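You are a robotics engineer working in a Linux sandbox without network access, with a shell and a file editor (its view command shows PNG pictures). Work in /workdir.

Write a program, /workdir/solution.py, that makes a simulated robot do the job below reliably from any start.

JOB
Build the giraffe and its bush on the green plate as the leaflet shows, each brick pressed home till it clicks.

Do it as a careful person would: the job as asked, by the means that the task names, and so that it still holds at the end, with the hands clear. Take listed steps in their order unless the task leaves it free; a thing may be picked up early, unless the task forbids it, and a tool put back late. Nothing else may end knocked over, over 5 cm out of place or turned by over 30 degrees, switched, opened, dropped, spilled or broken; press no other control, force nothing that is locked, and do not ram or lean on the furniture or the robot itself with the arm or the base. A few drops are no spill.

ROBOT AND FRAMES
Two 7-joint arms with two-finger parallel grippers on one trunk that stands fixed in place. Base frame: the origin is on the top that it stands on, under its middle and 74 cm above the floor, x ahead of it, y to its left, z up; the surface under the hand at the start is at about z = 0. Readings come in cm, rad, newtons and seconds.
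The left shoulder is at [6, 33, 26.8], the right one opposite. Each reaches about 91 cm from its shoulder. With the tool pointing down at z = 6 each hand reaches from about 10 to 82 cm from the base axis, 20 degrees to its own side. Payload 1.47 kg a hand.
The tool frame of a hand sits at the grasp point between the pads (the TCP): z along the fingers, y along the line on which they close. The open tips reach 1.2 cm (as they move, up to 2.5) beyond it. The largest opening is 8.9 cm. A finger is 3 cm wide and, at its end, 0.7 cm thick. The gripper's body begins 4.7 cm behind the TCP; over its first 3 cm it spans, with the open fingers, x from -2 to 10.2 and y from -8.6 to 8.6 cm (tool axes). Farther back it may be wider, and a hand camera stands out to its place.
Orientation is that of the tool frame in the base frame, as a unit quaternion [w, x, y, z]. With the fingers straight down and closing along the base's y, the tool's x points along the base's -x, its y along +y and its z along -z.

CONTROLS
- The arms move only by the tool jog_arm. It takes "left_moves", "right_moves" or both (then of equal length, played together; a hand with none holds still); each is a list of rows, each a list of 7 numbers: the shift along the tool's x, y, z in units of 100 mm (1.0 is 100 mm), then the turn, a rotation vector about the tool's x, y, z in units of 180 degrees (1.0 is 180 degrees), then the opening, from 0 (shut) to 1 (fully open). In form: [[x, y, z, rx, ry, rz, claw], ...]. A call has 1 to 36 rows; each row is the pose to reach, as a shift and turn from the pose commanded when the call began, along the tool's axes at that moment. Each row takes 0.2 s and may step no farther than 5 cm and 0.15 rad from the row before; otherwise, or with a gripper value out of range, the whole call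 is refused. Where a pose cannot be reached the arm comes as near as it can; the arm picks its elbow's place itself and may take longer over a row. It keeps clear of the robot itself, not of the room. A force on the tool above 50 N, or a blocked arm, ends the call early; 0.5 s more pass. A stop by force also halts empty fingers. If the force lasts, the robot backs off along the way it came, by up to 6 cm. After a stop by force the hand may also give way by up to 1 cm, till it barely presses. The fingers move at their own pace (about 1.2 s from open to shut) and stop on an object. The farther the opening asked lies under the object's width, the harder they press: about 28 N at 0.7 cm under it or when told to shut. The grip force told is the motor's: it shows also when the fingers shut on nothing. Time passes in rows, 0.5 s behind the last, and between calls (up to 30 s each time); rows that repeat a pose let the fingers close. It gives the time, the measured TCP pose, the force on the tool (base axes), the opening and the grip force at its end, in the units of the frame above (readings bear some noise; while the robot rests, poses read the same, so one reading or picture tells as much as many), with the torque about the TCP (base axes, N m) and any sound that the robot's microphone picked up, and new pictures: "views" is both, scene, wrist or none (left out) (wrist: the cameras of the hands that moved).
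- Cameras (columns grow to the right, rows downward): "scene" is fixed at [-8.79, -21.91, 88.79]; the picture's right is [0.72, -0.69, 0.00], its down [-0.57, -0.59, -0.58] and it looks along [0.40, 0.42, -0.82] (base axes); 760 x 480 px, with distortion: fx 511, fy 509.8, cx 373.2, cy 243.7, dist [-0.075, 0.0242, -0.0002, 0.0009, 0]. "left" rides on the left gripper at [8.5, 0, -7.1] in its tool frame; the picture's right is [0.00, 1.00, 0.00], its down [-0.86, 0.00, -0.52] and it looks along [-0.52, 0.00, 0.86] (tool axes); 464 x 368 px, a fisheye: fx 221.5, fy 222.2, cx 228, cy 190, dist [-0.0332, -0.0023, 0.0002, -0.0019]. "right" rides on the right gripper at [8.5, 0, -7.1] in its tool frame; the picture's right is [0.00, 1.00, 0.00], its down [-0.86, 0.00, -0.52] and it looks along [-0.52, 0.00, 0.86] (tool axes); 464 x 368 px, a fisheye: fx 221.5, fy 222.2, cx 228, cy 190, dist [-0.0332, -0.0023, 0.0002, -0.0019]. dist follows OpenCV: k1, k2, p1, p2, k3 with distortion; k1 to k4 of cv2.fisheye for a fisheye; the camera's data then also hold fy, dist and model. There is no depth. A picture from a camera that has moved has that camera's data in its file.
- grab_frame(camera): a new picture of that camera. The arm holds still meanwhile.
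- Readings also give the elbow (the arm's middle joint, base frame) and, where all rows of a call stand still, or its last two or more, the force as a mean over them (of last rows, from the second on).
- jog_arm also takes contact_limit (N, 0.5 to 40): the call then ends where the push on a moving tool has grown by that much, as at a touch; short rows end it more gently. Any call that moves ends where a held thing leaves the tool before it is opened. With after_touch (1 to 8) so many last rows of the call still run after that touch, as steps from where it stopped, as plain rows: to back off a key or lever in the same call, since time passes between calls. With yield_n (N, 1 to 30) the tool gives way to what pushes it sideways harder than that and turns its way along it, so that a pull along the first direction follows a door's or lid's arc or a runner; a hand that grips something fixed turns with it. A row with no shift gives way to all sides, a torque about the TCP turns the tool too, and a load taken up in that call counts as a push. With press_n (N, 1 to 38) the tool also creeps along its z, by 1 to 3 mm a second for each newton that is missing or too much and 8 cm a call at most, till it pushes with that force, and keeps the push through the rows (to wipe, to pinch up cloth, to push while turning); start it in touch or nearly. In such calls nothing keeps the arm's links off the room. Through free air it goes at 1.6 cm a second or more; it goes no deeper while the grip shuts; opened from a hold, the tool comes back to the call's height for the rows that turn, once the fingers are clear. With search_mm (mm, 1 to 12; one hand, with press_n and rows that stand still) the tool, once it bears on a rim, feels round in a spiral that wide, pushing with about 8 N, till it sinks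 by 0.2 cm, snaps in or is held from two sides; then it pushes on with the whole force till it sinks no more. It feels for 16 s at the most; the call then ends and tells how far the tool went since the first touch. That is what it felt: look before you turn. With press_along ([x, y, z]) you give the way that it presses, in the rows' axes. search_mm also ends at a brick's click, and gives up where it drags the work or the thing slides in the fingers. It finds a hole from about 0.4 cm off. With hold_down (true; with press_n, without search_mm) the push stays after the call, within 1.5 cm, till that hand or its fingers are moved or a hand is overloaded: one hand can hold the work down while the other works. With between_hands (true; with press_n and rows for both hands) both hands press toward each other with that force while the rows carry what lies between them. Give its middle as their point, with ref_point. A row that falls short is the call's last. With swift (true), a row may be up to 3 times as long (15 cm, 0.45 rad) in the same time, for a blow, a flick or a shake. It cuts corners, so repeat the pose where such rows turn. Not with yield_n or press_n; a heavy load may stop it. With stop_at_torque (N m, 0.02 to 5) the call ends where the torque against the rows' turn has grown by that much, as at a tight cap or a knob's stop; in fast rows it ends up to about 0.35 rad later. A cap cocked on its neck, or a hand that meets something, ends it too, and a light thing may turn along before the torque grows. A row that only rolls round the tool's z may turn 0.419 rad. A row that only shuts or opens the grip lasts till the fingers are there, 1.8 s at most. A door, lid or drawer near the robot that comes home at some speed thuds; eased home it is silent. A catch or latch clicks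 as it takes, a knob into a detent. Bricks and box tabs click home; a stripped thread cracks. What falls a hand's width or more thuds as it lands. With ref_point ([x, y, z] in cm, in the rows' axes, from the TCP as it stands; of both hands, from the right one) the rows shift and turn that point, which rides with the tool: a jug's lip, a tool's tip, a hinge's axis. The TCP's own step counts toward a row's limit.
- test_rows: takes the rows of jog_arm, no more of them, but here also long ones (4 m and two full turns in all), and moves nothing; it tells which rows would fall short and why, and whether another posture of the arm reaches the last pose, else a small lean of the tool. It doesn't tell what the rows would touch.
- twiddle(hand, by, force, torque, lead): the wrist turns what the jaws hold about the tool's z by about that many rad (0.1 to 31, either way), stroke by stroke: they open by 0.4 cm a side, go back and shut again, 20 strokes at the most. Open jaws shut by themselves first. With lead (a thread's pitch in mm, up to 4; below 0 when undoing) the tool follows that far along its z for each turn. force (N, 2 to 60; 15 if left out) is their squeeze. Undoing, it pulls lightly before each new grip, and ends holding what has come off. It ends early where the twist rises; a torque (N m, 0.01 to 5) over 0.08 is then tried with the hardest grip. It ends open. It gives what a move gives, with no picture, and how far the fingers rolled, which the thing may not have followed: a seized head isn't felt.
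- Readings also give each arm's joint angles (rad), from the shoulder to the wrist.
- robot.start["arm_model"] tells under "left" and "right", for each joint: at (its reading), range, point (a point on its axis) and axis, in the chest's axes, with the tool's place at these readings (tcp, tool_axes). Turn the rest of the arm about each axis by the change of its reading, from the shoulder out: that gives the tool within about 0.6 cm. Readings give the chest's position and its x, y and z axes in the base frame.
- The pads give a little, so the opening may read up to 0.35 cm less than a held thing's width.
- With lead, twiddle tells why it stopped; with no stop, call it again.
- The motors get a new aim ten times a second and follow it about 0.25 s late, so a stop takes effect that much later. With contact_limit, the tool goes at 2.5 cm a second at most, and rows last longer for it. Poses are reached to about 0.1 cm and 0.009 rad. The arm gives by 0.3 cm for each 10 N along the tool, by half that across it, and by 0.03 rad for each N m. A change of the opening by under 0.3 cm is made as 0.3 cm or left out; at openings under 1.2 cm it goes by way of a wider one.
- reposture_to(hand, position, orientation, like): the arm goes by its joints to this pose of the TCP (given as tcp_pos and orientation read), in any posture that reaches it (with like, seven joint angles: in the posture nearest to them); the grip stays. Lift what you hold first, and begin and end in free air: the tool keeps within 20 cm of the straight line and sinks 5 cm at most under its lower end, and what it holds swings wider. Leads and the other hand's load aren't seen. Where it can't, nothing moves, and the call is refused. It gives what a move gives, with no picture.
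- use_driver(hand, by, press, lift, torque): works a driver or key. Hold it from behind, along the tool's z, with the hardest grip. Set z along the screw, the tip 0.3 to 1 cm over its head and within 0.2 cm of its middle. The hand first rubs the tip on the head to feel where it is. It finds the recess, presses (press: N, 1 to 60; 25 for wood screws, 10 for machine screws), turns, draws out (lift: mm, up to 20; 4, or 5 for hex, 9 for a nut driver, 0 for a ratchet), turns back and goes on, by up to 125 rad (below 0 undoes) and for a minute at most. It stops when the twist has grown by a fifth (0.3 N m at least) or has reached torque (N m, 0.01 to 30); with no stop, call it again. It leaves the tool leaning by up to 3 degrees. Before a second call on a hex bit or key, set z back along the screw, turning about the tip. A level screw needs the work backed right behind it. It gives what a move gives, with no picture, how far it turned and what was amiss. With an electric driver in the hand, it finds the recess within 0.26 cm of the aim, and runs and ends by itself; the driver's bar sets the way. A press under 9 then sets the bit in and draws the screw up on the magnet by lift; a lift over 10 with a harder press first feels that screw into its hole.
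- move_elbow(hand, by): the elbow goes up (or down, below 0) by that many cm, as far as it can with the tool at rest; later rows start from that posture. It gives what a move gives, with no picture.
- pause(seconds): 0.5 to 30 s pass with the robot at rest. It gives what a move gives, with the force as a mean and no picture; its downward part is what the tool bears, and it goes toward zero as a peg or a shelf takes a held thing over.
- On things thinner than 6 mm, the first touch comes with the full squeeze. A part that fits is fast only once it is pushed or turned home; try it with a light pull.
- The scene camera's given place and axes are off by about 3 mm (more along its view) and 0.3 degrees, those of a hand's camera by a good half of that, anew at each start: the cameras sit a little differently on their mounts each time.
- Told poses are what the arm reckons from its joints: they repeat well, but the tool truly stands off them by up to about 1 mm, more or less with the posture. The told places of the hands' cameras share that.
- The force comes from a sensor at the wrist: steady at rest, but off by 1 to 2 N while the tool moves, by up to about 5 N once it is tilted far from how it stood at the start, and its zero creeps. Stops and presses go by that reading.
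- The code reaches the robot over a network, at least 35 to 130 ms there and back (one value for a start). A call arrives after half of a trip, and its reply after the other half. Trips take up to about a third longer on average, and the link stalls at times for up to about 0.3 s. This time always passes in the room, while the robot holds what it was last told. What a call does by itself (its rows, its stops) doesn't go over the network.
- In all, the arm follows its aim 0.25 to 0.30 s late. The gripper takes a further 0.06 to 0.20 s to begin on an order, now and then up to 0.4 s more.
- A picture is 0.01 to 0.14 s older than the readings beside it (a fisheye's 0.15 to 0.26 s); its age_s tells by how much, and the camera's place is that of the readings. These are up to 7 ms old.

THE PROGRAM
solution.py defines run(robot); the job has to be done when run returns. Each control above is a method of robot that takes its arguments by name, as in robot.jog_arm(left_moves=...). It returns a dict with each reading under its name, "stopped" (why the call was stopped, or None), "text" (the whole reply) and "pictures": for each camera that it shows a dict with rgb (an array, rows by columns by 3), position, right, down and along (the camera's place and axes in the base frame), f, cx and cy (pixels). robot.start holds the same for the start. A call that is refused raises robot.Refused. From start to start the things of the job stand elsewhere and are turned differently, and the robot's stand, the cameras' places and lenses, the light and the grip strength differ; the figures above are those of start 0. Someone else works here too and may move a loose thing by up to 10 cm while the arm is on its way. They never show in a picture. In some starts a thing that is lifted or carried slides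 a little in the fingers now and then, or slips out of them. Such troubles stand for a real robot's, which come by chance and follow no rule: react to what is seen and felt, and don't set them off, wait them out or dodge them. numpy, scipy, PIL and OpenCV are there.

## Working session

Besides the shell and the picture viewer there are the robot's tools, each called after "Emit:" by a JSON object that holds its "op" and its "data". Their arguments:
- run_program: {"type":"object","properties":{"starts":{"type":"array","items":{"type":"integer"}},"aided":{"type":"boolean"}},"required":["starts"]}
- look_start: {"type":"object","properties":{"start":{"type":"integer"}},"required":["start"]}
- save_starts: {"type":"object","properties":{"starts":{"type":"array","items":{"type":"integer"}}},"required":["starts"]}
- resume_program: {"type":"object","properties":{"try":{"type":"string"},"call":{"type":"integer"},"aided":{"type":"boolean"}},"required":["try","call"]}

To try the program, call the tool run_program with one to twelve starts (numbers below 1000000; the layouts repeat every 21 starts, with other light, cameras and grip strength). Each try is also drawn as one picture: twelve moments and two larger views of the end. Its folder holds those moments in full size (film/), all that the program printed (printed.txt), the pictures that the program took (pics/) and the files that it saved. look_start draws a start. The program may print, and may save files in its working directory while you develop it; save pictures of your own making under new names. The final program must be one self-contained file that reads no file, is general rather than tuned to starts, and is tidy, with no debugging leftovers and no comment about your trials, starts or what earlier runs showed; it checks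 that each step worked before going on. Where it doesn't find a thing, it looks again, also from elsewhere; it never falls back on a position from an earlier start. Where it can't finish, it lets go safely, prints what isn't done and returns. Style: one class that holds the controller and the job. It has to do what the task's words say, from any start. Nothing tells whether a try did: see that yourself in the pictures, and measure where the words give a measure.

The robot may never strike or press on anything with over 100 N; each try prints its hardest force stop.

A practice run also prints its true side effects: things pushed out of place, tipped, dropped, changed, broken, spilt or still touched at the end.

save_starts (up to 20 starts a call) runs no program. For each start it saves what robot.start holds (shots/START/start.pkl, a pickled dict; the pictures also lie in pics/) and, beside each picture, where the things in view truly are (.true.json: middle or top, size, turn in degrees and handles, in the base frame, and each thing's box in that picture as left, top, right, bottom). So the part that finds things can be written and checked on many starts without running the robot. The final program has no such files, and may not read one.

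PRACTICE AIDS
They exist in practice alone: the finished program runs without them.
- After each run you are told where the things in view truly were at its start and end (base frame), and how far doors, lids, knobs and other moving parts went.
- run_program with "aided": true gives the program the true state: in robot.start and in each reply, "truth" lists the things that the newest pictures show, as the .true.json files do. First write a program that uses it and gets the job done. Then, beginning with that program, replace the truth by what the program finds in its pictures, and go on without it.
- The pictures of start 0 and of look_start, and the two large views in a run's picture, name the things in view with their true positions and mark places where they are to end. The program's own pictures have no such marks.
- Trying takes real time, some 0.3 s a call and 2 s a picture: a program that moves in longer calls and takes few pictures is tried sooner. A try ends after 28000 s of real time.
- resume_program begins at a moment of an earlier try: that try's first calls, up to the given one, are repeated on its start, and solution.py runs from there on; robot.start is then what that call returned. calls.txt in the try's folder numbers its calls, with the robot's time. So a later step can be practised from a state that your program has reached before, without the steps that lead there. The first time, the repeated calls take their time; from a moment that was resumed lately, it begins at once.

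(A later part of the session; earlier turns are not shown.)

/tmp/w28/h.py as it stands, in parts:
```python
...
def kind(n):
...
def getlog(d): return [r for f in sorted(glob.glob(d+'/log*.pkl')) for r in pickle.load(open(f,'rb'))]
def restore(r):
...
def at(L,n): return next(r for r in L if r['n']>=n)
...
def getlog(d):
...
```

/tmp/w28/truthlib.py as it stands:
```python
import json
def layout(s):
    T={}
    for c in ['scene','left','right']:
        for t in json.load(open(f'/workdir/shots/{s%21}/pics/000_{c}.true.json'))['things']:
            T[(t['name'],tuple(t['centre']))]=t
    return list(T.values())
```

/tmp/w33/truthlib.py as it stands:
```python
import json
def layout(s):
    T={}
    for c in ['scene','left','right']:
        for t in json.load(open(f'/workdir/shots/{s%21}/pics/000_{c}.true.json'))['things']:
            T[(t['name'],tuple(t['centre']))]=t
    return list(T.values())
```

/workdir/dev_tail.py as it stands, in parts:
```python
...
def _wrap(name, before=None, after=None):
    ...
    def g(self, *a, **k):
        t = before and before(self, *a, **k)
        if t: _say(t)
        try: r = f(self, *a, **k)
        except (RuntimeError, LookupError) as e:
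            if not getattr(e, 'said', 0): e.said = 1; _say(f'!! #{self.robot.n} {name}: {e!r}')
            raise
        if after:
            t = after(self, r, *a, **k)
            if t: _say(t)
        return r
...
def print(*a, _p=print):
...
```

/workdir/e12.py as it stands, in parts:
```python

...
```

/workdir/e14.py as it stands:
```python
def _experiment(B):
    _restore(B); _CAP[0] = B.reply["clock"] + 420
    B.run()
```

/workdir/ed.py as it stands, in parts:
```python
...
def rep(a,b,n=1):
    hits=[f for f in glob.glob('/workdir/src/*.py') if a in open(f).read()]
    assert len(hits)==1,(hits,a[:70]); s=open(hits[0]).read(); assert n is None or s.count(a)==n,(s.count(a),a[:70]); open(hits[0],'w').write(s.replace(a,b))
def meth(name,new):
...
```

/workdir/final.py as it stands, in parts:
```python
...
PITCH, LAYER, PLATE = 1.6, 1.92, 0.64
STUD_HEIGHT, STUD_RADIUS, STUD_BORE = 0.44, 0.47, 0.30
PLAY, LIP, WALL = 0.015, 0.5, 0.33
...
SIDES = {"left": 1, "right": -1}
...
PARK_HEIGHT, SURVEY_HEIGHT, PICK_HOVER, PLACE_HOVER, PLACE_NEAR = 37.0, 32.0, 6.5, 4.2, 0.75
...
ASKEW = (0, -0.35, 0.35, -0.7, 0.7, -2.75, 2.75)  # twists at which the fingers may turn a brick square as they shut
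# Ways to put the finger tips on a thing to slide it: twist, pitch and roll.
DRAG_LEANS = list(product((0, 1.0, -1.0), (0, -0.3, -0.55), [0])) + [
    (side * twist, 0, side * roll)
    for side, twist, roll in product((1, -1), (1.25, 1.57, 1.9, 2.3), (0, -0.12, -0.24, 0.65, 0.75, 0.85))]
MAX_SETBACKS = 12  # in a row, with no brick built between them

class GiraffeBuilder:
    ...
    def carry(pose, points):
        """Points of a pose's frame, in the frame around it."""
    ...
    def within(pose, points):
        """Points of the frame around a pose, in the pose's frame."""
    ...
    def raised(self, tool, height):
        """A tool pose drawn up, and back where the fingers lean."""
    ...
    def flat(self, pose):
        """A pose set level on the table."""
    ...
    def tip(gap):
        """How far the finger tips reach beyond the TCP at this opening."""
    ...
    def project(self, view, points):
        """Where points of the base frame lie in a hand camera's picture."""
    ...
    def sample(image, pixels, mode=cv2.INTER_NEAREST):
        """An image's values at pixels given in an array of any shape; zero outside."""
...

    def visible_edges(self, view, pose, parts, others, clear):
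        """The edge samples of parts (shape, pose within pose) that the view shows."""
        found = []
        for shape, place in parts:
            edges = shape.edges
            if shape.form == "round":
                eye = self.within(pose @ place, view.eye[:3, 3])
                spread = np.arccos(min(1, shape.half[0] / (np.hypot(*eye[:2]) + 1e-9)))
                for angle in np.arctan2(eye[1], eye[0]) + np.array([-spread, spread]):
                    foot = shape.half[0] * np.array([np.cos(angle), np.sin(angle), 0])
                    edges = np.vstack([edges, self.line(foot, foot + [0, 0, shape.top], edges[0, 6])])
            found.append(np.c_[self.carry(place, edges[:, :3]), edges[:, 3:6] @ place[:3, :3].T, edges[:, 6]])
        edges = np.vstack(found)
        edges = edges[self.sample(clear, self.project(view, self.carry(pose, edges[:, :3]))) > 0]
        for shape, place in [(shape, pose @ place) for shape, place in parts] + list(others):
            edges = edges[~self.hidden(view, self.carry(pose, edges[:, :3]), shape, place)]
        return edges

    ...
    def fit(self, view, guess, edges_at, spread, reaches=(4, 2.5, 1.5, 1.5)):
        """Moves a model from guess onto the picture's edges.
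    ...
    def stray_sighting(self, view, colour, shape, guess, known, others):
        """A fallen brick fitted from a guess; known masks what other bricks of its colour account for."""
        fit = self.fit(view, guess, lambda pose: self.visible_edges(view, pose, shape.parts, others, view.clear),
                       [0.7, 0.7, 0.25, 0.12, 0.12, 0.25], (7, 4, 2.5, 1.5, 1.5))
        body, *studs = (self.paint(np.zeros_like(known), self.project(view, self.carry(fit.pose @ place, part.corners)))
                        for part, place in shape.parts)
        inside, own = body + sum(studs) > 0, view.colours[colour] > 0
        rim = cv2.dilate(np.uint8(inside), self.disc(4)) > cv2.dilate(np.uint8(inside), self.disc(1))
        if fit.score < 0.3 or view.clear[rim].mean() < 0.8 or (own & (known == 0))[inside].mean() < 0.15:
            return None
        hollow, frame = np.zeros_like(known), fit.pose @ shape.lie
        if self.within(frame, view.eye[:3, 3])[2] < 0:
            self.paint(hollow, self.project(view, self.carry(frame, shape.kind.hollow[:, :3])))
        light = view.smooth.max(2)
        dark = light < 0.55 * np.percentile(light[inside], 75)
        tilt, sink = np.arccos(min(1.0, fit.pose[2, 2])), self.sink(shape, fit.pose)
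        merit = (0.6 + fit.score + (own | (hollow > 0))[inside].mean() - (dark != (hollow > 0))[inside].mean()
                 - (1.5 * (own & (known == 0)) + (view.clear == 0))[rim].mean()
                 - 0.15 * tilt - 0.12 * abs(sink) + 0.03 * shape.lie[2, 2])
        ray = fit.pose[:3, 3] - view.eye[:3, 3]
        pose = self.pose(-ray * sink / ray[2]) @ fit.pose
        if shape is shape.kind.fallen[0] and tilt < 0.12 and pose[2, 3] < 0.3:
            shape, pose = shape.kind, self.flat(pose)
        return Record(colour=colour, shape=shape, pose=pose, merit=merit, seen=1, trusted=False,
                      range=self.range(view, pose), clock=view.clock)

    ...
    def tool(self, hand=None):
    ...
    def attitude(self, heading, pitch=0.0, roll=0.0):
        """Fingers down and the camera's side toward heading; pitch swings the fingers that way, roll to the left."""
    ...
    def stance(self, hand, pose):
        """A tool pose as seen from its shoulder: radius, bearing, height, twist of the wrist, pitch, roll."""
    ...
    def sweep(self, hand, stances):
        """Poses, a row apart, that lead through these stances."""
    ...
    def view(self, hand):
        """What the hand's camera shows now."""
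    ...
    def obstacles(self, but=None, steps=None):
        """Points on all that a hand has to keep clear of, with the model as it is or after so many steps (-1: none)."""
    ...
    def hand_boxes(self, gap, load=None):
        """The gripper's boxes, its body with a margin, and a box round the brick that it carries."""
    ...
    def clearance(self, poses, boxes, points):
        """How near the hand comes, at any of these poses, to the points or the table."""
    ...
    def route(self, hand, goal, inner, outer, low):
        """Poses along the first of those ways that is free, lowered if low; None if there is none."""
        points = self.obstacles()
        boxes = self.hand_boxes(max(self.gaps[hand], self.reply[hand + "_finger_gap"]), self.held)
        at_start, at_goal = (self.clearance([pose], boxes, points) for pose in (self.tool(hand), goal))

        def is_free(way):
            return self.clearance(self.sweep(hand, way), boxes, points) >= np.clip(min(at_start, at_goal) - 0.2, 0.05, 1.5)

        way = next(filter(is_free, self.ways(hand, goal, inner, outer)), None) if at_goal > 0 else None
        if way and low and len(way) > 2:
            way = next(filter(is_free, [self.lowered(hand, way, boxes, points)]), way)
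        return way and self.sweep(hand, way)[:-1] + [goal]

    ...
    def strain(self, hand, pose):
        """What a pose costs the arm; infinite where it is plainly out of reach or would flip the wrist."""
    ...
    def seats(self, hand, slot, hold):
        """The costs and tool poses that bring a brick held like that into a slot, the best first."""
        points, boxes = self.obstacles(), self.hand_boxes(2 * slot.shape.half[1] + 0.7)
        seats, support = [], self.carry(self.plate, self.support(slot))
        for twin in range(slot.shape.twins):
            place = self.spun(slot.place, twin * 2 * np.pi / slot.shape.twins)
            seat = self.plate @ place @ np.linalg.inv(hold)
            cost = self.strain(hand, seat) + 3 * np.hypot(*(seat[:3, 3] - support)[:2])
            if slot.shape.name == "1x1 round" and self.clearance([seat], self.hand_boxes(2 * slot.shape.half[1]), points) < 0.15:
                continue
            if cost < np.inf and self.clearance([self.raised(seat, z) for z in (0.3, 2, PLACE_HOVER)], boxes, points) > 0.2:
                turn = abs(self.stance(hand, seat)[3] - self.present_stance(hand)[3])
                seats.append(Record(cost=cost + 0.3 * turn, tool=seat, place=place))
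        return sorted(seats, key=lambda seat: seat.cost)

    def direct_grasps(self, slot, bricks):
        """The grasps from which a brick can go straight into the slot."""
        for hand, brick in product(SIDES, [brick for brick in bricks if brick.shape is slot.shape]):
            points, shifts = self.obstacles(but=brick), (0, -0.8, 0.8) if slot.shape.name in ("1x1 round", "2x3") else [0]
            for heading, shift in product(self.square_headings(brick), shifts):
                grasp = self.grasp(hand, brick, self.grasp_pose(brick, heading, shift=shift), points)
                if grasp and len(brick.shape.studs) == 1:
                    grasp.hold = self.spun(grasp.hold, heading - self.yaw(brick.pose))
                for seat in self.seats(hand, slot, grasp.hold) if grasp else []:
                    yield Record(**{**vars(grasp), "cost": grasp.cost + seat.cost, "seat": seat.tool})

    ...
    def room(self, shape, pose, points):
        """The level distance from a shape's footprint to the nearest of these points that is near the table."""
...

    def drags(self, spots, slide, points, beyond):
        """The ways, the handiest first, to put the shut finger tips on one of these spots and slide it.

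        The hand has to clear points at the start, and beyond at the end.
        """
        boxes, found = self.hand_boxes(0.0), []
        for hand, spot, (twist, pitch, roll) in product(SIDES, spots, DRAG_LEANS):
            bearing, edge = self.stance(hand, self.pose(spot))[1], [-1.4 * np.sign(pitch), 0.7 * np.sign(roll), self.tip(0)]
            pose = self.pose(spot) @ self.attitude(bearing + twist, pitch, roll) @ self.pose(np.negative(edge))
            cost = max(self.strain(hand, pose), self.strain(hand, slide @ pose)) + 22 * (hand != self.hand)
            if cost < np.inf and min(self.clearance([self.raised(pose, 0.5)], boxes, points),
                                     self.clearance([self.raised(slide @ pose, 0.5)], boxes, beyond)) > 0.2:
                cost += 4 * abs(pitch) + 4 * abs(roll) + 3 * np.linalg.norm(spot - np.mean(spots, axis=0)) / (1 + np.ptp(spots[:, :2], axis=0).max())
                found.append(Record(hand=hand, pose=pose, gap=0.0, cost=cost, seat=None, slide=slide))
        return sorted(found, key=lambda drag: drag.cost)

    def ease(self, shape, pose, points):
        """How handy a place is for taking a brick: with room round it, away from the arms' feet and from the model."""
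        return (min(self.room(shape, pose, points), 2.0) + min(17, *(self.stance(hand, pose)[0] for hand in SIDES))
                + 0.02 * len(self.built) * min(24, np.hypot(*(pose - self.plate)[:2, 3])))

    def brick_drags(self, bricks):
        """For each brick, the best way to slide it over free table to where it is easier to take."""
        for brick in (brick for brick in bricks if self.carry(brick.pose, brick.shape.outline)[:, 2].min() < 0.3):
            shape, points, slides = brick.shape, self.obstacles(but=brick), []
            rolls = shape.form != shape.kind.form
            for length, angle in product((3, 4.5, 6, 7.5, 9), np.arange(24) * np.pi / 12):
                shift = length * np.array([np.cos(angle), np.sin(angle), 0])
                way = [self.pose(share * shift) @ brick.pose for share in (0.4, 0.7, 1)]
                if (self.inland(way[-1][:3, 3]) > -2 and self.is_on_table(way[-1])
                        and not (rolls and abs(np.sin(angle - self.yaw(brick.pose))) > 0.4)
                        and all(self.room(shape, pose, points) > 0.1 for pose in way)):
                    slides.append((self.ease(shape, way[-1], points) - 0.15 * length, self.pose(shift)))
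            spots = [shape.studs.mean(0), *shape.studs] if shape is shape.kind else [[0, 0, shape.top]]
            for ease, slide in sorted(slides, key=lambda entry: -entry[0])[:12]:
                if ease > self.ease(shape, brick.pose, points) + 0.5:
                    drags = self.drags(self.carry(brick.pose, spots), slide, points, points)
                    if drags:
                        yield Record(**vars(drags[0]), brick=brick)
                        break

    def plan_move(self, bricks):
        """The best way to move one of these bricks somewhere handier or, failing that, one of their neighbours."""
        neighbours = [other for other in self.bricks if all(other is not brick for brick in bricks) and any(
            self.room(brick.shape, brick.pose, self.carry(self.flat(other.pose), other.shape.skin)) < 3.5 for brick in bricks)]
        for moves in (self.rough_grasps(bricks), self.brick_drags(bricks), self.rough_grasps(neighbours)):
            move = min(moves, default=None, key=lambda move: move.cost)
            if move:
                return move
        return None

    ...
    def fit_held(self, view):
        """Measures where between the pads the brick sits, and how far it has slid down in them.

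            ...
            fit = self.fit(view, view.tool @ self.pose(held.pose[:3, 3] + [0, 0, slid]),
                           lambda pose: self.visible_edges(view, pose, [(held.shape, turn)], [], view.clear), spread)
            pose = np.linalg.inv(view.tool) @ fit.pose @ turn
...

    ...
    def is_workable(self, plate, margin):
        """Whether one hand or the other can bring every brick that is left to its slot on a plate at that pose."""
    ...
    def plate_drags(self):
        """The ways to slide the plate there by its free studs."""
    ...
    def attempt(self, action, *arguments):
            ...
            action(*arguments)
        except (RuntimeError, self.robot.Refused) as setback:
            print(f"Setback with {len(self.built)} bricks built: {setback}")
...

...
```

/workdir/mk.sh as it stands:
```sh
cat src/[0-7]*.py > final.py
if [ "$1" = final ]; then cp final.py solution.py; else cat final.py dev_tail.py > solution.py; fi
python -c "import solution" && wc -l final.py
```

```bash
cd /workdir; cat > /tmp/e.py <<'E'
import sys; sys.path.insert(0,'/workdir')
from ed import *
rep("""DRAG_LEANS = list(product((0, 1.0, -1.0), (0, -0.3, -0.55), [0])) + [
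    (side * twist, 0, side * roll)
    for side, twist, roll in product((1, -1), (1.25, 1.57, 1.9, 2.3), (0, -0.12, -0.24, 0.65, 0.75, 0.85))]
""","""DRAG_LEANS = list(product(np.arange(-7, 8) * 0.35, (0, 0.3, -0.3, -0.55), (0, 0.12, -0.12))) + [
    (side * twist, 0, side * roll) for side, twist, roll in product((1, -1), (1.57, 1.25, 1.9), (0.65, 0.75, 0.85))]
""")
meth('drags','''
    def drags(self, spots, slide, points, beyond):
        """The ways, the handiest first, to put the shut finger tips on one of these spots and slide it.

        The hand has to clear points at the start, and beyond at the end.
        """
        boxes, found = self.hand_boxes(0.0), []
        offsets = np.linalg.norm(spots - spots.mean(0), axis=1) / (1 + np.ptp(spots[:, :2], axis=0).max())
        for hand, (twist, pitch, roll) in product(SIDES, DRAG_LEANS):
            edge = self.pose([1.4 * np.sign(pitch), -0.7 * np.sign(roll), -self.tip(0)])
            lean = self.attitude(self.stance(hand, self.pose(spots.mean(0)))[1] + twist, pitch, roll) @ edge
            for spot, offset in zip(spots, offsets):
                pose = self.pose(spot) @ lean
                cost = max(self.strain(hand, pose), self.strain(hand, slide @ pose)) + 22 * (hand != self.hand)
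                if cost < np.inf:
                    found.append(Record(hand=hand, pose=pose, gap=0.0, seat=None, slide=slide,
                                        cost=cost + 4 * abs(pitch) + 4 * abs(roll) + 3 * offset))
        for drag in sorted(found, key=lambda drag: drag.cost):
            if (self.clearance([self.raised(drag.pose, 0.5)], boxes, points) > 0.2
                    and self.clearance([self.raised(slide @ drag.pose, 0.5)], boxes, beyond) > 0.2):
                yield drag
''')
rep("""                    drags = self.drags(self.carry(brick.pose, spots), slide, points, points)
                    if drags:
                        yield Record(**vars(drags[0]), brick=brick)
                        break
""","""                    drag = next(self.drags(self.carry(brick.pose, spots), slide, points, points), None)
                    if drag:
                        yield Record(**vars(drag), brick=brick)
                        break
""")
E
python3 /tmp/e.py; export OMP_NUM_THREADS=1 OPENBLAS_NUM_THREADS=1; cat > /tmp/a.py <<'E'
import sys; sys.path.insert(0,'/workdir')
from h import *
for d,n in (('runs/037_start334',20),('runs/037_start334',30),('runs/035_start332',764)):
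    L=getlog(d); r=at(L,n); B=restore(r); B.failed=[]; t=time.process_time()
    B.table=np.vstack([B.table,B.carry(B.leaflet,[[0,21,0],[0,-21,0]])[:,:2]])
    m=B.plan_move([b for b in B.bricks if abs(b.pose[0,3]-40)<4]); print(m and (m.hand,B.stance(m.hand,m.pose),m.cost,m.slide is not None and m.slide[:2,3]),time.process_time()-t)
for d in sorted(glob.glob('runs/033*')):
    t=open(d+'/trace.txt').read()
    if 'shift_plate' in t:
        n=int(t.split(' shift_plate')[0].split('#')[-1]); B=restore(at(getlog(d),n+1)); t=time.process_time()
        for m in islice(B.plate_drags(),3): print(d,m.hand,B.stance(m.hand,m.pose),round(m.cost,1),m.slide[:2,3],B.within(B.plate,m.pose[:3,3]),round(time.process_time()-t,1))
E
python3 /tmp/a.py; head -1 /tmp/w28/out.txt
```

```text
('left', array([62.517, -0.96 ,  4.36 , -0.353,  0.3  ,  0.12 ]), np.float64(6.6468582878724725), array([-2.329,  8.693])) 0.8421618299999999
('left', array([62.494, -0.962,  4.37 , -0.353,  0.3  ,  0.12 ]), np.float64(6.637563638198397), array([-2.329,  8.693])) 0.8145566499999999
('left', array([32.504, -0.225,  4.331,  1.419, -0.3  ,  0.   ]), np.float64(2.0512895909893376), array([-2.121,  2.121])) 1.4435838100000002
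runs/033_start315 left [24.204 -0.572  3.506  0.     0.    -0.   ] 0.0 [3. 0.] [0.    0.    3.506] 0.6
runs/033_start315 left [24.204 -0.572  3.506  0.35  -0.     0.   ] 0.2 [3. 0.] [0.    0.    3.506] 0.6
runs/033_start315 left [24.204 -0.572  3.506 -0.35   0.    -0.   ] 0.2 [3. 0.] [0.    0.    3.506] 0.6
runs/033_start318 left [24.581 -0.512  3.506  0.     0.    -0.   ] 0.0 [ 1.5 -1.5] [0.    0.    3.506] 0.5
runs/033_start318 left [24.581 -0.512  3.506 -0.35   0.    -0.   ] 0.2 [ 1.5 -1.5] [0.    0.    3.506] 0.5
runs/033_start318 left [24.581 -0.512  3.506  0.35  -0.     0.   ] 0.2 [ 1.5 -1.5] [0.    0.    3.506] 0.5
runs/033_start320 left [30.76  -0.755  3.506 -0.3    0.    -0.   ] 1.6 [ 1.5 -1.5] [ 4.8   -3.2    3.506] 0.6
runs/033_start320 left [30.76  -0.755  3.506 -0.65   0.    -0.   ] 1.8 [ 1.5 -1.5] [ 4.8   -3.2    3.506] 0.7
runs/033_start320 left [22.005 -0.895  3.572  0.189 -0.     0.12 ] 2.0 [ 1.5 -1.5] [-4.673 -2.816  3.572] 0.8
runs/033_start323 left [23.237 -0.528  3.506  0.     0.    -0.   ] 0.0 [ 1.5 -1.5] [0.    0.    3.506] 0.6
runs/033_start323 left [23.237 -0.528  3.506 -0.35   0.    -0.   ] 0.2 [ 1.5 -1.5] [0.    0.    3.506] 0.6
runs/033_start323 left [23.237 -0.528  3.506  0.35   0.    -0.   ] 0.2 [ 1.5 -1.5] [0.    0.    3.506] 0.6
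Counter({'ok': 423, 'miss': 31, 'off': 24, 'kind': 17, 'tilt': 9}) cpu/view 1.6
```

```bash
cd /workdir; sh mk.sh; cat e12.py e14.py >> solution.py
```

```text
1878 final.py
```

Emit:
{"op": "resume_program", "data": {"try": "035_start334", "call": 736, "aided": true}}

```text
start 334: the program ran to its end; ended at 1353 s after 144 calls; force stops 0; side effects: none; picture: runs/038_start334/film.png
truly, at the start (base frame, cm): green base plate middle [22.9, -21.0, 0.5], turned -171.0 degrees; brown two-by-two brick middle [12.1, -2.7, 1.2], turned 32.0 degrees; brown two-by-two brick middle [23.8, 6.2, 1.2], turned -90.0 degrees; light green round brick middle [24.5, -6.5, 1.2], turned 180.0 degrees; yellow two-by-two brick middle [34.7, -2.6, 1.2], turned 90.0 degrees; yellow two-by-two brick middle [37.9, 8.4, 1.2], turned -27.0 degrees; yellow two-by-six brick middle [17.7, -43.0, 1.2], turned -89.0 degrees; yellow two-by-two sloped brick middle [37.7, 3.1, 1.2], turned 177.0 degrees; orange two-by-two brick middle [30.9, 4.6, 1.2], turned 42.0 degrees; yellow two-by-two brick middle [18.9, 12.1, 1.2], turned -90.0 degrees; yellow two-by-two sloped brick middle [18.9, -2.9, 1.2], turned 119.0 degrees; orange two-by-two brick middle [25.7, -1.4, 1.2], turned -136.0 degrees; yellow two-by-two brick middle [16.3, 17.2, 1.2], turned 13.0 degrees; orange two-by-two brick middle [16.8, 4.2, 1.2], turned 5.0 degrees; yellow two-by-three brick middle [9.3, -44.2, 1.2], turned 117.0 degrees; yellow two-by-three sloped brick middle [25.6, -44.4, 1.2], turned -100.0 degrees
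truly, at the end (base frame, cm): green base plate middle [26.3, -20.2, 0.5], turned -178.0 degrees; brown two-by-two brick middle [29.5, -18.5, 1.8], turned 2.0 degrees; brown two-by-two brick middle [23.1, -18.7, 1.8], turned -178.0 degrees; yellow two-by-two brick middle [29.5, -18.4, 7.6], turned -88.0 degrees; yellow two-by-two brick middle [23.1, -18.7, 3.7], turned -88.0 degrees; yellow two-by-six brick middle [26.3, -18.6, 5.7], turned 2.0 degrees; yellow two-by-two sloped brick middle [23.1, -18.7, 7.6], turned -178.0 degrees; orange two-by-two brick middle [29.5, -18.4, 9.5], turned 2.0 degrees; yellow two-by-two brick middle [29.5, -18.4, 3.7], turned -178.0 degrees; yellow two-by-two sloped brick middle [26.3, -18.5, 9.5], turned -178.0 degrees; orange two-by-two brick middle [26.3, -18.5, 7.6], turned -178.0 degrees; yellow two-by-two brick middle [29.4, -18.4, 11.4], turned 2.0 degrees; orange two-by-two brick middle [29.4, -18.4, 13.3], turned -88.0 degrees; yellow two-by-three brick middle [30.2, -18.4, 15.3], turned -178.0 degrees; yellow two-by-three sloped brick middle [30.2, -18.4, 17.2], turned 2.0 degrees; brown round brick middle [28.6, -17.6, 19.1], turned -117.0 degrees
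The giraffe and its bush are built.
END built 17 calls 144 t 1352.8 cpu 53 setbacks 4
```

```bash
cd /workdir; grep -v -e gather -e RECOVER -e ' aim ' runs/038_start334/trace.txt | sed 's/  */ /g' | cut -c1-200 | head -40
```

```text
 #0 look_at [ 41.29 -17.73 0.01] (12, 20, 30)
 #3 strays [('1x1 round/2', ([ 41.3, -17.7, 0. ]), 1.87, 27)]
 #3 nohover right r39 psi-79 p17 [ 41.64 -18.26 4.3 ]
 #3 strays [('1x1 round/2', ([ 41.3, -17.7, 0. ]), 1.87, 27)]
 #3 nohover right r39 psi101 p-17 [ 41.64 -18.26 4.3 ]
 #3 strays [('1x1 round/2', ([ 41.3, -17.7, 0. ]), 1.87, 27)]
 #3 nohover right r39 psi81 p-17 roll-7 [ 41.83 -18.23 4.36]
 #3 strays [('1x1 round/2', ([ 41.3, -17.7, 0. ]), 1.87, 27)]
 #3 nohover right r39 psi-99 p17 roll7 [ 41.83 -18.24 4.36]
 #3 strays [('1x1 round/2', ([ 41.3, -17.7, 0. ]), 1.87, 27)]
 #3 nohover right r38 psi100 p-32 [ 41.26 -17.68 4.37]
 #3 strays [('1x1 round/2', ([ 41.3, -17.7, 0. ]), 1.87, 27)]
 #3 nohover right r39 psi80 p-32 roll-7 [ 41.66 -17.54 4.42]
 #3 strays [('1x1 round/2', ([ 41.3, -17.7, 0. ]), 1.87, 27)]
 #25 strays [('1x1 round/2', ([ 41.2, -17.8, 0. ]), 1.96, 20)]
 #25 move left b1x1 round/2 [ 41.18 -17.79 0. ] tilt0.0 m1.96 rg21 r63 psi-20 p17 roll7 gap0.0 cost6.6 DRAG[-2.33 8.69]
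 #31 strays [('1x1 round/2', ([ 39.3, -17.8, 0.2]), 2.12, 18)]
#31 t1155.1 cpu10 STEP 16 brown 1x1 round
 #31 strays [('1x1 round/2', ([ 39.3, -17.8, 0.2]), 2.12, 18)]
!! #31 fetch: RuntimeError('no brown 1x1 round brick is to be found or got at')
 #33 strays [('1x1 round/2', ([ 39.3, -17.8, 0.2]), 2.12, 18)]
#33 t1159.6 cpu12 STEP 16 brown 1x1 round
 #33 strays [('1x1 round/2', ([ 39.3, -17.8, 0.2]), 2.12, 18)]
!! #33 fetch: RuntimeError('no brown 1x1 round brick is to be found or got at')
 #35 strays [('1x1 round/2', ([ 39.3, -17.8, 0.2]), 2.12, 18)]
#35 t1164.0 cpu18 STEP 16 brown 1x1 round
 #35 strays [('1x1 round/2', ([ 39.3, -17.8, 0.2]), 2.12, 18)]
!! #35 fetch: RuntimeError('no brown 1x1 round brick is to be found or got at')
 #37 strays [('1x1 round/2', ([ 39.3, -17.8, 0.2]), 2.12, 18)]
#37 t1170.8 cpu23 STEP 16 brown 1x1 round
 #37 strays [('1x1 round/2', ([ 39.3, -17.8, 0.2]), 2.12, 18)]
!! #37 fetch: RuntimeError('no brown 1x1 round brick is to be found or got at')
#49 survey plate [ 26.22 -20.34] 2 leaflet [ 43.5 -28. ] ['b1x1 round', 'b1x1 round?', 'b1x1 round?']
 #49 look_at [29.67 47.1 0.05] (12, 20, 30)
 #60 look_at [16.09 80.48 0.02] (12, 20, 30)
 #67 look_at [ 39.43 -17.68 0.01] (12, 20, 30)
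 #80 strays [('1x1 round/2', ([ 39.4, -17.6, 0.2]), 2.0, 20)]
 #84 strays [('1x1 round/2', ([ 39.4, -17.6, 0.2]), 2.0, 20)]
 #84 move right b1x1 round/2 [ 39.43 -17.63 0.15] tilt0.1 m2.00 rg21 r36 psi59 p47 gap3.1 cost36.4 ROUGH [-0.58 0.04 0. ]
 #88 set_down
```

```bash
cd /workdir; sh mk.sh final; awk 'length>120{print FILENAME":"FNR": "$0}' src/*.py; grep -l Traceback runs/0[23]*/trace.txt | tail; python3 -m pyflakes final.py 2>&1 | head; python3 - <<'E'
import re,ast
s=open('/workdir/final.py').read(); t=ast.parse(s)
names=[n.name for n in ast.walk(t) if isinstance(n,ast.FunctionDef)]+[x.id for n in t.body if isinstance(n,ast.Assign) for x in ast.walk(n.targets[0]) if isinstance(x,ast.Name)]
print([n for n in names if len(re.findall(r'\b'+n+r'\b',s))<2])
E
```

```text
1878 final.py
src/10_geom.py:103:             downs[1:] = (-1, 0, 0), (0, 1, 0), (0, -1, 0), (top + STUD_HEIGHT - LIP, 0, x - shape.studs[0, 0] - STUD_RADIUS)
src/10_geom.py:126:                       lie=lie, ups=ups, half=(high - low)[:2] / 2, top=high[2] - low[2], twins=1 if on_side else shape.twins,
src/15_view.py:74:         """Learns where a camera sits, from the fingers in its pictures, and what tint it gives the table between the arms."""
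src/30_find.py:76:         return self.fit(view, guess, lambda pose: self.visible_edges(view, pose, parts, [], view.clear), spread, reaches)
src/40_motion.py:79:         if self.held and (self.reply[self.hand + "_finger_gap"] < 0.9 or "left the tool" in (self.reply["stopped"] or "")):
src/40_motion.py:171:             return self.clearance(self.sweep(hand, way), boxes, points) >= np.clip(min(at_start, at_goal) - 0.2, 0.05, 1.5)
src/50_plan.py:39:         """The headings at which the pads lie flat on a brick's sides; rough: any that hold it, and fewer round a round one."""
src/50_plan.py:55:             if which == hand and np.abs(pose - failed)[:3, 3].max() < 0.8 and np.abs(pose - failed)[:3, :3].max() < 0.14:
src/50_plan.py:98:             if slot.shape.name == "1x1 round" and self.clearance([seat], self.hand_boxes(2 * slot.shape.half[1]), points) < 0.15:
src/50_plan.py:100:             if cost < np.inf and self.clearance([self.raised(seat, z) for z in (0.3, 2, PLACE_HOVER)], boxes, points) > 0.2:
src/50_plan.py:108:             points, shifts = self.obstacles(but=brick), (0, -0.8, 0.8) if slot.shape.name in ("1x1 round", "2x3") else [0]
src/50_plan.py:134:             askew = bearing + np.array(ASKEW) if brick.shape.kind is brick.shape or brick.shape.name == "1x1 round" else []
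src/50_plan.py:202:             self.room(brick.shape, brick.pose, self.carry(self.flat(other.pose), other.shape.skin)) < 3.5 for brick in bricks)]
src/60_job.py:52:         """Looks at a place from the first of these heights over it to which a hand finds a way; gives the model's fit."""
src/60_job.py:68:         """Looks, pausing after each look, wherever a missing brick may be: where it fell, round the model, everywhere."""
src/60_job.py:189:         doubted = [brick for brick in self.bricks if not brick.trusted and all(brick.colour != kind[0] for kind in self.upset)]
src/60_job.py:199:             if turn > len(self.built) and brick.trusted and brick.seen > 1 and np.linalg.norm((brick.pose - self.plate)[:3, 3]) < 17:
src/60_job.py:308:         """Corrects by sight, just over the studs, till the brick stands true over its place; gives the seat, or None."""
src/60_job.py:501:         shifts = sorted((np.array([x, y, 0]) for x, y in product(np.arange(-15.0, 15.1, 1.5), repeat=2)), key=np.linalg.norm)
src/60_job.py:505:                     and all(self.room(shape, plate, points) > 0.1 for plate in way[1:]) and self.is_workable(way[0], 1.3)):
src/60_job.py:510:         spots = self.carry(self.plate, [[x, y, PLATE + STUD_HEIGHT] for x in (-4.8, -2.4, 0, 2.4, 4.8) for y in (-3.2, 0, 3.2)])
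python3.13: No module named pyflakes
['__init__']
```

```bash
cd /workdir; cat > /tmp/e.py <<'E'
import sys; sys.path.insert(0,'/workdir')
from ed import *
rep("""            downs[1:] = (-1, 0, 0), (0, 1, 0), (0, -1, 0), (top + STUD_HEIGHT - LIP, 0, x - shape.studs[0, 0] - STUD_RADIUS)
""","""            face_down = top + STUD_HEIGHT - LIP, 0, x - shape.studs[0, 0] - STUD_RADIUS
            downs[1:] = (-1, 0, 0), (0, 1, 0), (0, -1, 0), face_down
""")
rep("""                      lie=lie, ups=ups, half=(high - low)[:2] / 2, top=high[2] - low[2], twins=1 if on_side else shape.twins,
""","""                      lie=lie, ups=ups, half=(high - low)[:2] / 2, top=high[2] - low[2],
                      twins=1 if on_side else shape.twins,
""")
rep('''"""Learns where a camera sits, from the fingers in its pictures, and what tint it gives the table between the arms."""''',
    '''"""Learns where a camera sits, from the fingers in its pictures, and what tint it gives the table."""''')
rep("""        return self.fit(view, guess, lambda pose: self.visible_edges(view, pose, parts, [], view.clear), spread, reaches)
""","""        return self.fit(view, guess, lambda pose: self.visible_edges(view, pose, parts), spread, reaches)
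""")
rep("def visible_edges(self, view, pose, parts, others, clear):","def visible_edges(self, view, pose, parts, others=()):")
rep('''"""The edge samples of parts (shape, pose within pose) that the view shows."""''','''"""The edge samples of parts (shape, pose within pose) that neither they nor others hide in a view."""''')
rep("edges = edges[self.sample(clear, self.project(","edges = edges[self.sample(view.clear, self.project(")
rep("self.visible_edges(view, pose, shape.parts, others, view.clear)","self.visible_edges(view, pose, shape.parts, others)")
rep("self.visible_edges(view, pose, [(held.shape, turn)], [], view.clear)","self.visible_edges(view, pose, [(held.shape, turn)])")
rep("""        if self.held and (self.reply[self.hand + "_finger_gap"] < 0.9 or "left the tool" in (self.reply["stopped"] or "")):
""","""        lost = self.reply[self.hand + "_finger_gap"] < 0.9 or "left the tool" in (self.reply["stopped"] or "")
        if self.held and lost:
""")
rep("""        at_start, at_goal = (self.clearance([pose], boxes, points) for pose in (self.tool(hand), goal))

        def is_free(way):
            return self.clearance(self.sweep(hand, way), boxes, points) >= np.clip(min(at_start, at_goal) - 0.2, 0.05, 1.5)
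""","""        at_start, at_goal = (self.clearance([pose], boxes, points) for pose in (self.tool(hand), goal))
        margin = np.clip(min(at_start, at_goal) - 0.2, 0.05, 1.5)

        def is_free(way):
            return self.clearance(self.sweep(hand, way), boxes, points) >= margin
""")
rep('''"""The headings at which the pads lie flat on a brick's sides; rough: any that hold it, and fewer round a round one."""''',
    '''"""The headings at which the pads lie flat on a brick's sides; rough: those that serve just to move it."""''')
rep("""            if which == hand and np.abs(pose - failed)[:3, 3].max() < 0.8 and np.abs(pose - failed)[:3, :3].max() < 0.14:
""","""            apart = np.abs(pose - failed)
            if which == hand and apart[:3, 3].max() < 0.8 and apart[:3, :3].max() < 0.14:
""")
rep("""        points, boxes = self.obstacles(), self.hand_boxes(2 * slot.shape.half[1] + 0.7)
        seats, support = [], self.carry(self.plate, self.support(slot))
""","""        shut, opened = (self.hand_boxes(2 * slot.shape.half[1] + slack) for slack in (0, 0.7))
        seats, points, support = [], self.obstacles(), self.carry(self.plate, self.support(slot))
""")
rep("""            if slot.shape.name == "1x1 round" and self.clearance([seat], self.hand_boxes(2 * slot.shape.half[1]), points) < 0.15:
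                continue
            if cost < np.inf and self.clearance([self.raised(seat, z) for z in (0.3, 2, PLACE_HOVER)], boxes, points) > 0.2:
""","""            if cost == np.inf or slot.shape.name == "1x1 round" and self.clearance([seat], shut, points) < 0.15:
                continue
            if self.clearance([self.raised(seat, z) for z in (0.3, 2, PLACE_HOVER)], opened, points) > 0.2:
""")
rep("""        for hand, brick in product(SIDES, [brick for brick in bricks if brick.shape is slot.shape]):
            points, shifts = self.obstacles(but=brick), (0, -0.8, 0.8) if slot.shape.name in ("1x1 round", "2x3") else [0]
""","""        shifts = (0, -0.8, 0.8) if slot.shape.name in ("1x1 round", "2x3") else [0]
        for hand, brick in product(SIDES, [brick for brick in bricks if brick.shape is slot.shape]):
            points = self.obstacles(but=brick)
""")
rep("""            askew = bearing + np.array(ASKEW) if brick.shape.kind is brick.shape or brick.shape.name == "1x1 round" else []
            points = self.obstacles(brick, steps)
""","""            turnable = brick.shape is brick.shape.kind or brick.shape.name == "1x1 round"
            askew, points = [bearing + twist for twist in ASKEW if turnable], self.obstacles(brick, steps)
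""")
rep("""        neighbours = [other for other in self.bricks if all(other is not brick for brick in bricks) and any(
            self.room(brick.shape, brick.pose, self.carry(self.flat(other.pose), other.shape.skin)) < 3.5 for brick in bricks)]
""","""        def is_near(other):
            points = self.carry(self.flat(other.pose), other.shape.skin)
            return any(self.room(brick.shape, brick.pose, points) < 3.5 for brick in bricks)

        neighbours = [other for other in self.bricks if all(other is not brick for brick in bricks) and is_near(other)]
""")
rep('''"""Looks at a place from the first of these heights over it to which a hand finds a way; gives the model's fit."""''',
    '''"""Looks at a place from the first of these heights to which a hand finds a way; gives the model's fit."""''')
rep('''"""Looks, pausing after each look, wherever a missing brick may be: where it fell, round the model, everywhere."""''',
    '''"""Looks, one look at a time, wherever a missing brick may be: where it fell, round the model, all over."""''')
rep("""        doubted = [brick for brick in self.bricks if not brick.trusted and all(brick.colour != kind[0] for kind in self.upset)]
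""","""        upset = {colour for colour, _ in self.upset}
        doubted = [brick for brick in self.bricks if not brick.trusted and brick.colour not in upset]
""")
rep("""            if turn > len(self.built) and brick.trusted and brick.seen > 1 and np.linalg.norm((brick.pose - self.plate)[:3, 3]) < 17:
""","""            near = np.linalg.norm((brick.pose - self.plate)[:3, 3]) < 17
            if near and turn > len(self.built) and brick.trusted and brick.seen > 1:
""")
rep('''"""Corrects by sight, just over the studs, till the brick stands true over its place; gives the seat, or None."""''',
    '''"""Corrects by sight, just over the studs, till the brick is true over its place; gives the seat, or None."""''')
rep("""        shifts = sorted((np.array([x, y, 0]) for x, y in product(np.arange(-15.0, 15.1, 1.5), repeat=2)), key=np.linalg.norm)
""","""        span = np.arange(-15.0, 15.1, 1.5)
        shifts = sorted(map(np.array, product(span, span, [0])), key=np.linalg.norm)
""")
rep("""                    and all(self.room(shape, plate, points) > 0.1 for plate in way[1:]) and self.is_workable(way[0], 1.3)):
""","""                    and all(self.room(shape, plate, points) > 0.1 for plate in way[1:])
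                    and self.is_workable(way[0], 1.3)):
""")
rep("""        spots = self.carry(self.plate, [[x, y, PLATE + STUD_HEIGHT] for x in (-4.8, -2.4, 0, 2.4, 4.8) for y in (-3.2, 0, 3.2)])
""","""        spots = self.carry(self.plate, list(product((-4.8, -2.4, 0, 2.4, 4.8), (-3.2, 0, 3.2), [PLATE + STUD_HEIGHT])))
""")
rep("except (RuntimeError, self.robot.Refused) as setback:","except (RuntimeError, ValueError, self.robot.Refused) as setback:")
for f in ('15_view','20_fit'):
    p=f'/workdir/src/{f}.py'; s=open(p).read()
    if not s.startswith('\n'): open(p,'w').write('\n'+s)
E
python3 /tmp/e.py; sed -i 's/except (RuntimeError, LookupError) as e/except (RuntimeError, LookupError, ValueError) as e/' dev_tail.py; sh mk.sh; awk 'length>120{print FILENAME":"FNR": "$0}' src/*.py; grep -n -B2 '^    # ---' final.py | head -40
```

```text
1893 final.py
96-        self.table = np.zeros((0, 2))  # places where things were found, so that there is table between them
97-
98:    # ---------------------------------------------------------------- geometry
--
227-                      **{key: self.carry(lie, getattr(shape, key)) for key in ("corners", "outline", "skin")})
228-
229:    # -------------------------------------------------- gripper and hand camera
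--
315-        self.table_tints[hand] = np.median(np.vstack(tints), axis=0)
316-
317:    # ------------------------------------------------- fitting models to edges
--
425-
426-
427:    # ---------------------------------------------------------- finding things
--
806-        return grid[solid & (np.bincount(bodies.ravel())[bodies] > 100) & ~ndimage.binary_erosion(solid)]
807-
808:    # ------------------------------------------------------------------ moving
--
1042-        self.hand = hand
1043-
1044:    # ---------------------------------------------------------------- planning
--
1296-        return any(grasp.cost - self.effort(grasp.hand, grasp.pose) < limit for grasp in grasps)
1297-
1298:    # ----------------------------------------------------------------- looking
--
1413-            raise RuntimeError("the brick has slid in the fingers")
1414-
1415:    # ------------------------------------------------------ taking and placing
--
1825-                return
1826-
1827:    # ----------------------------------------------------------------- the job
```

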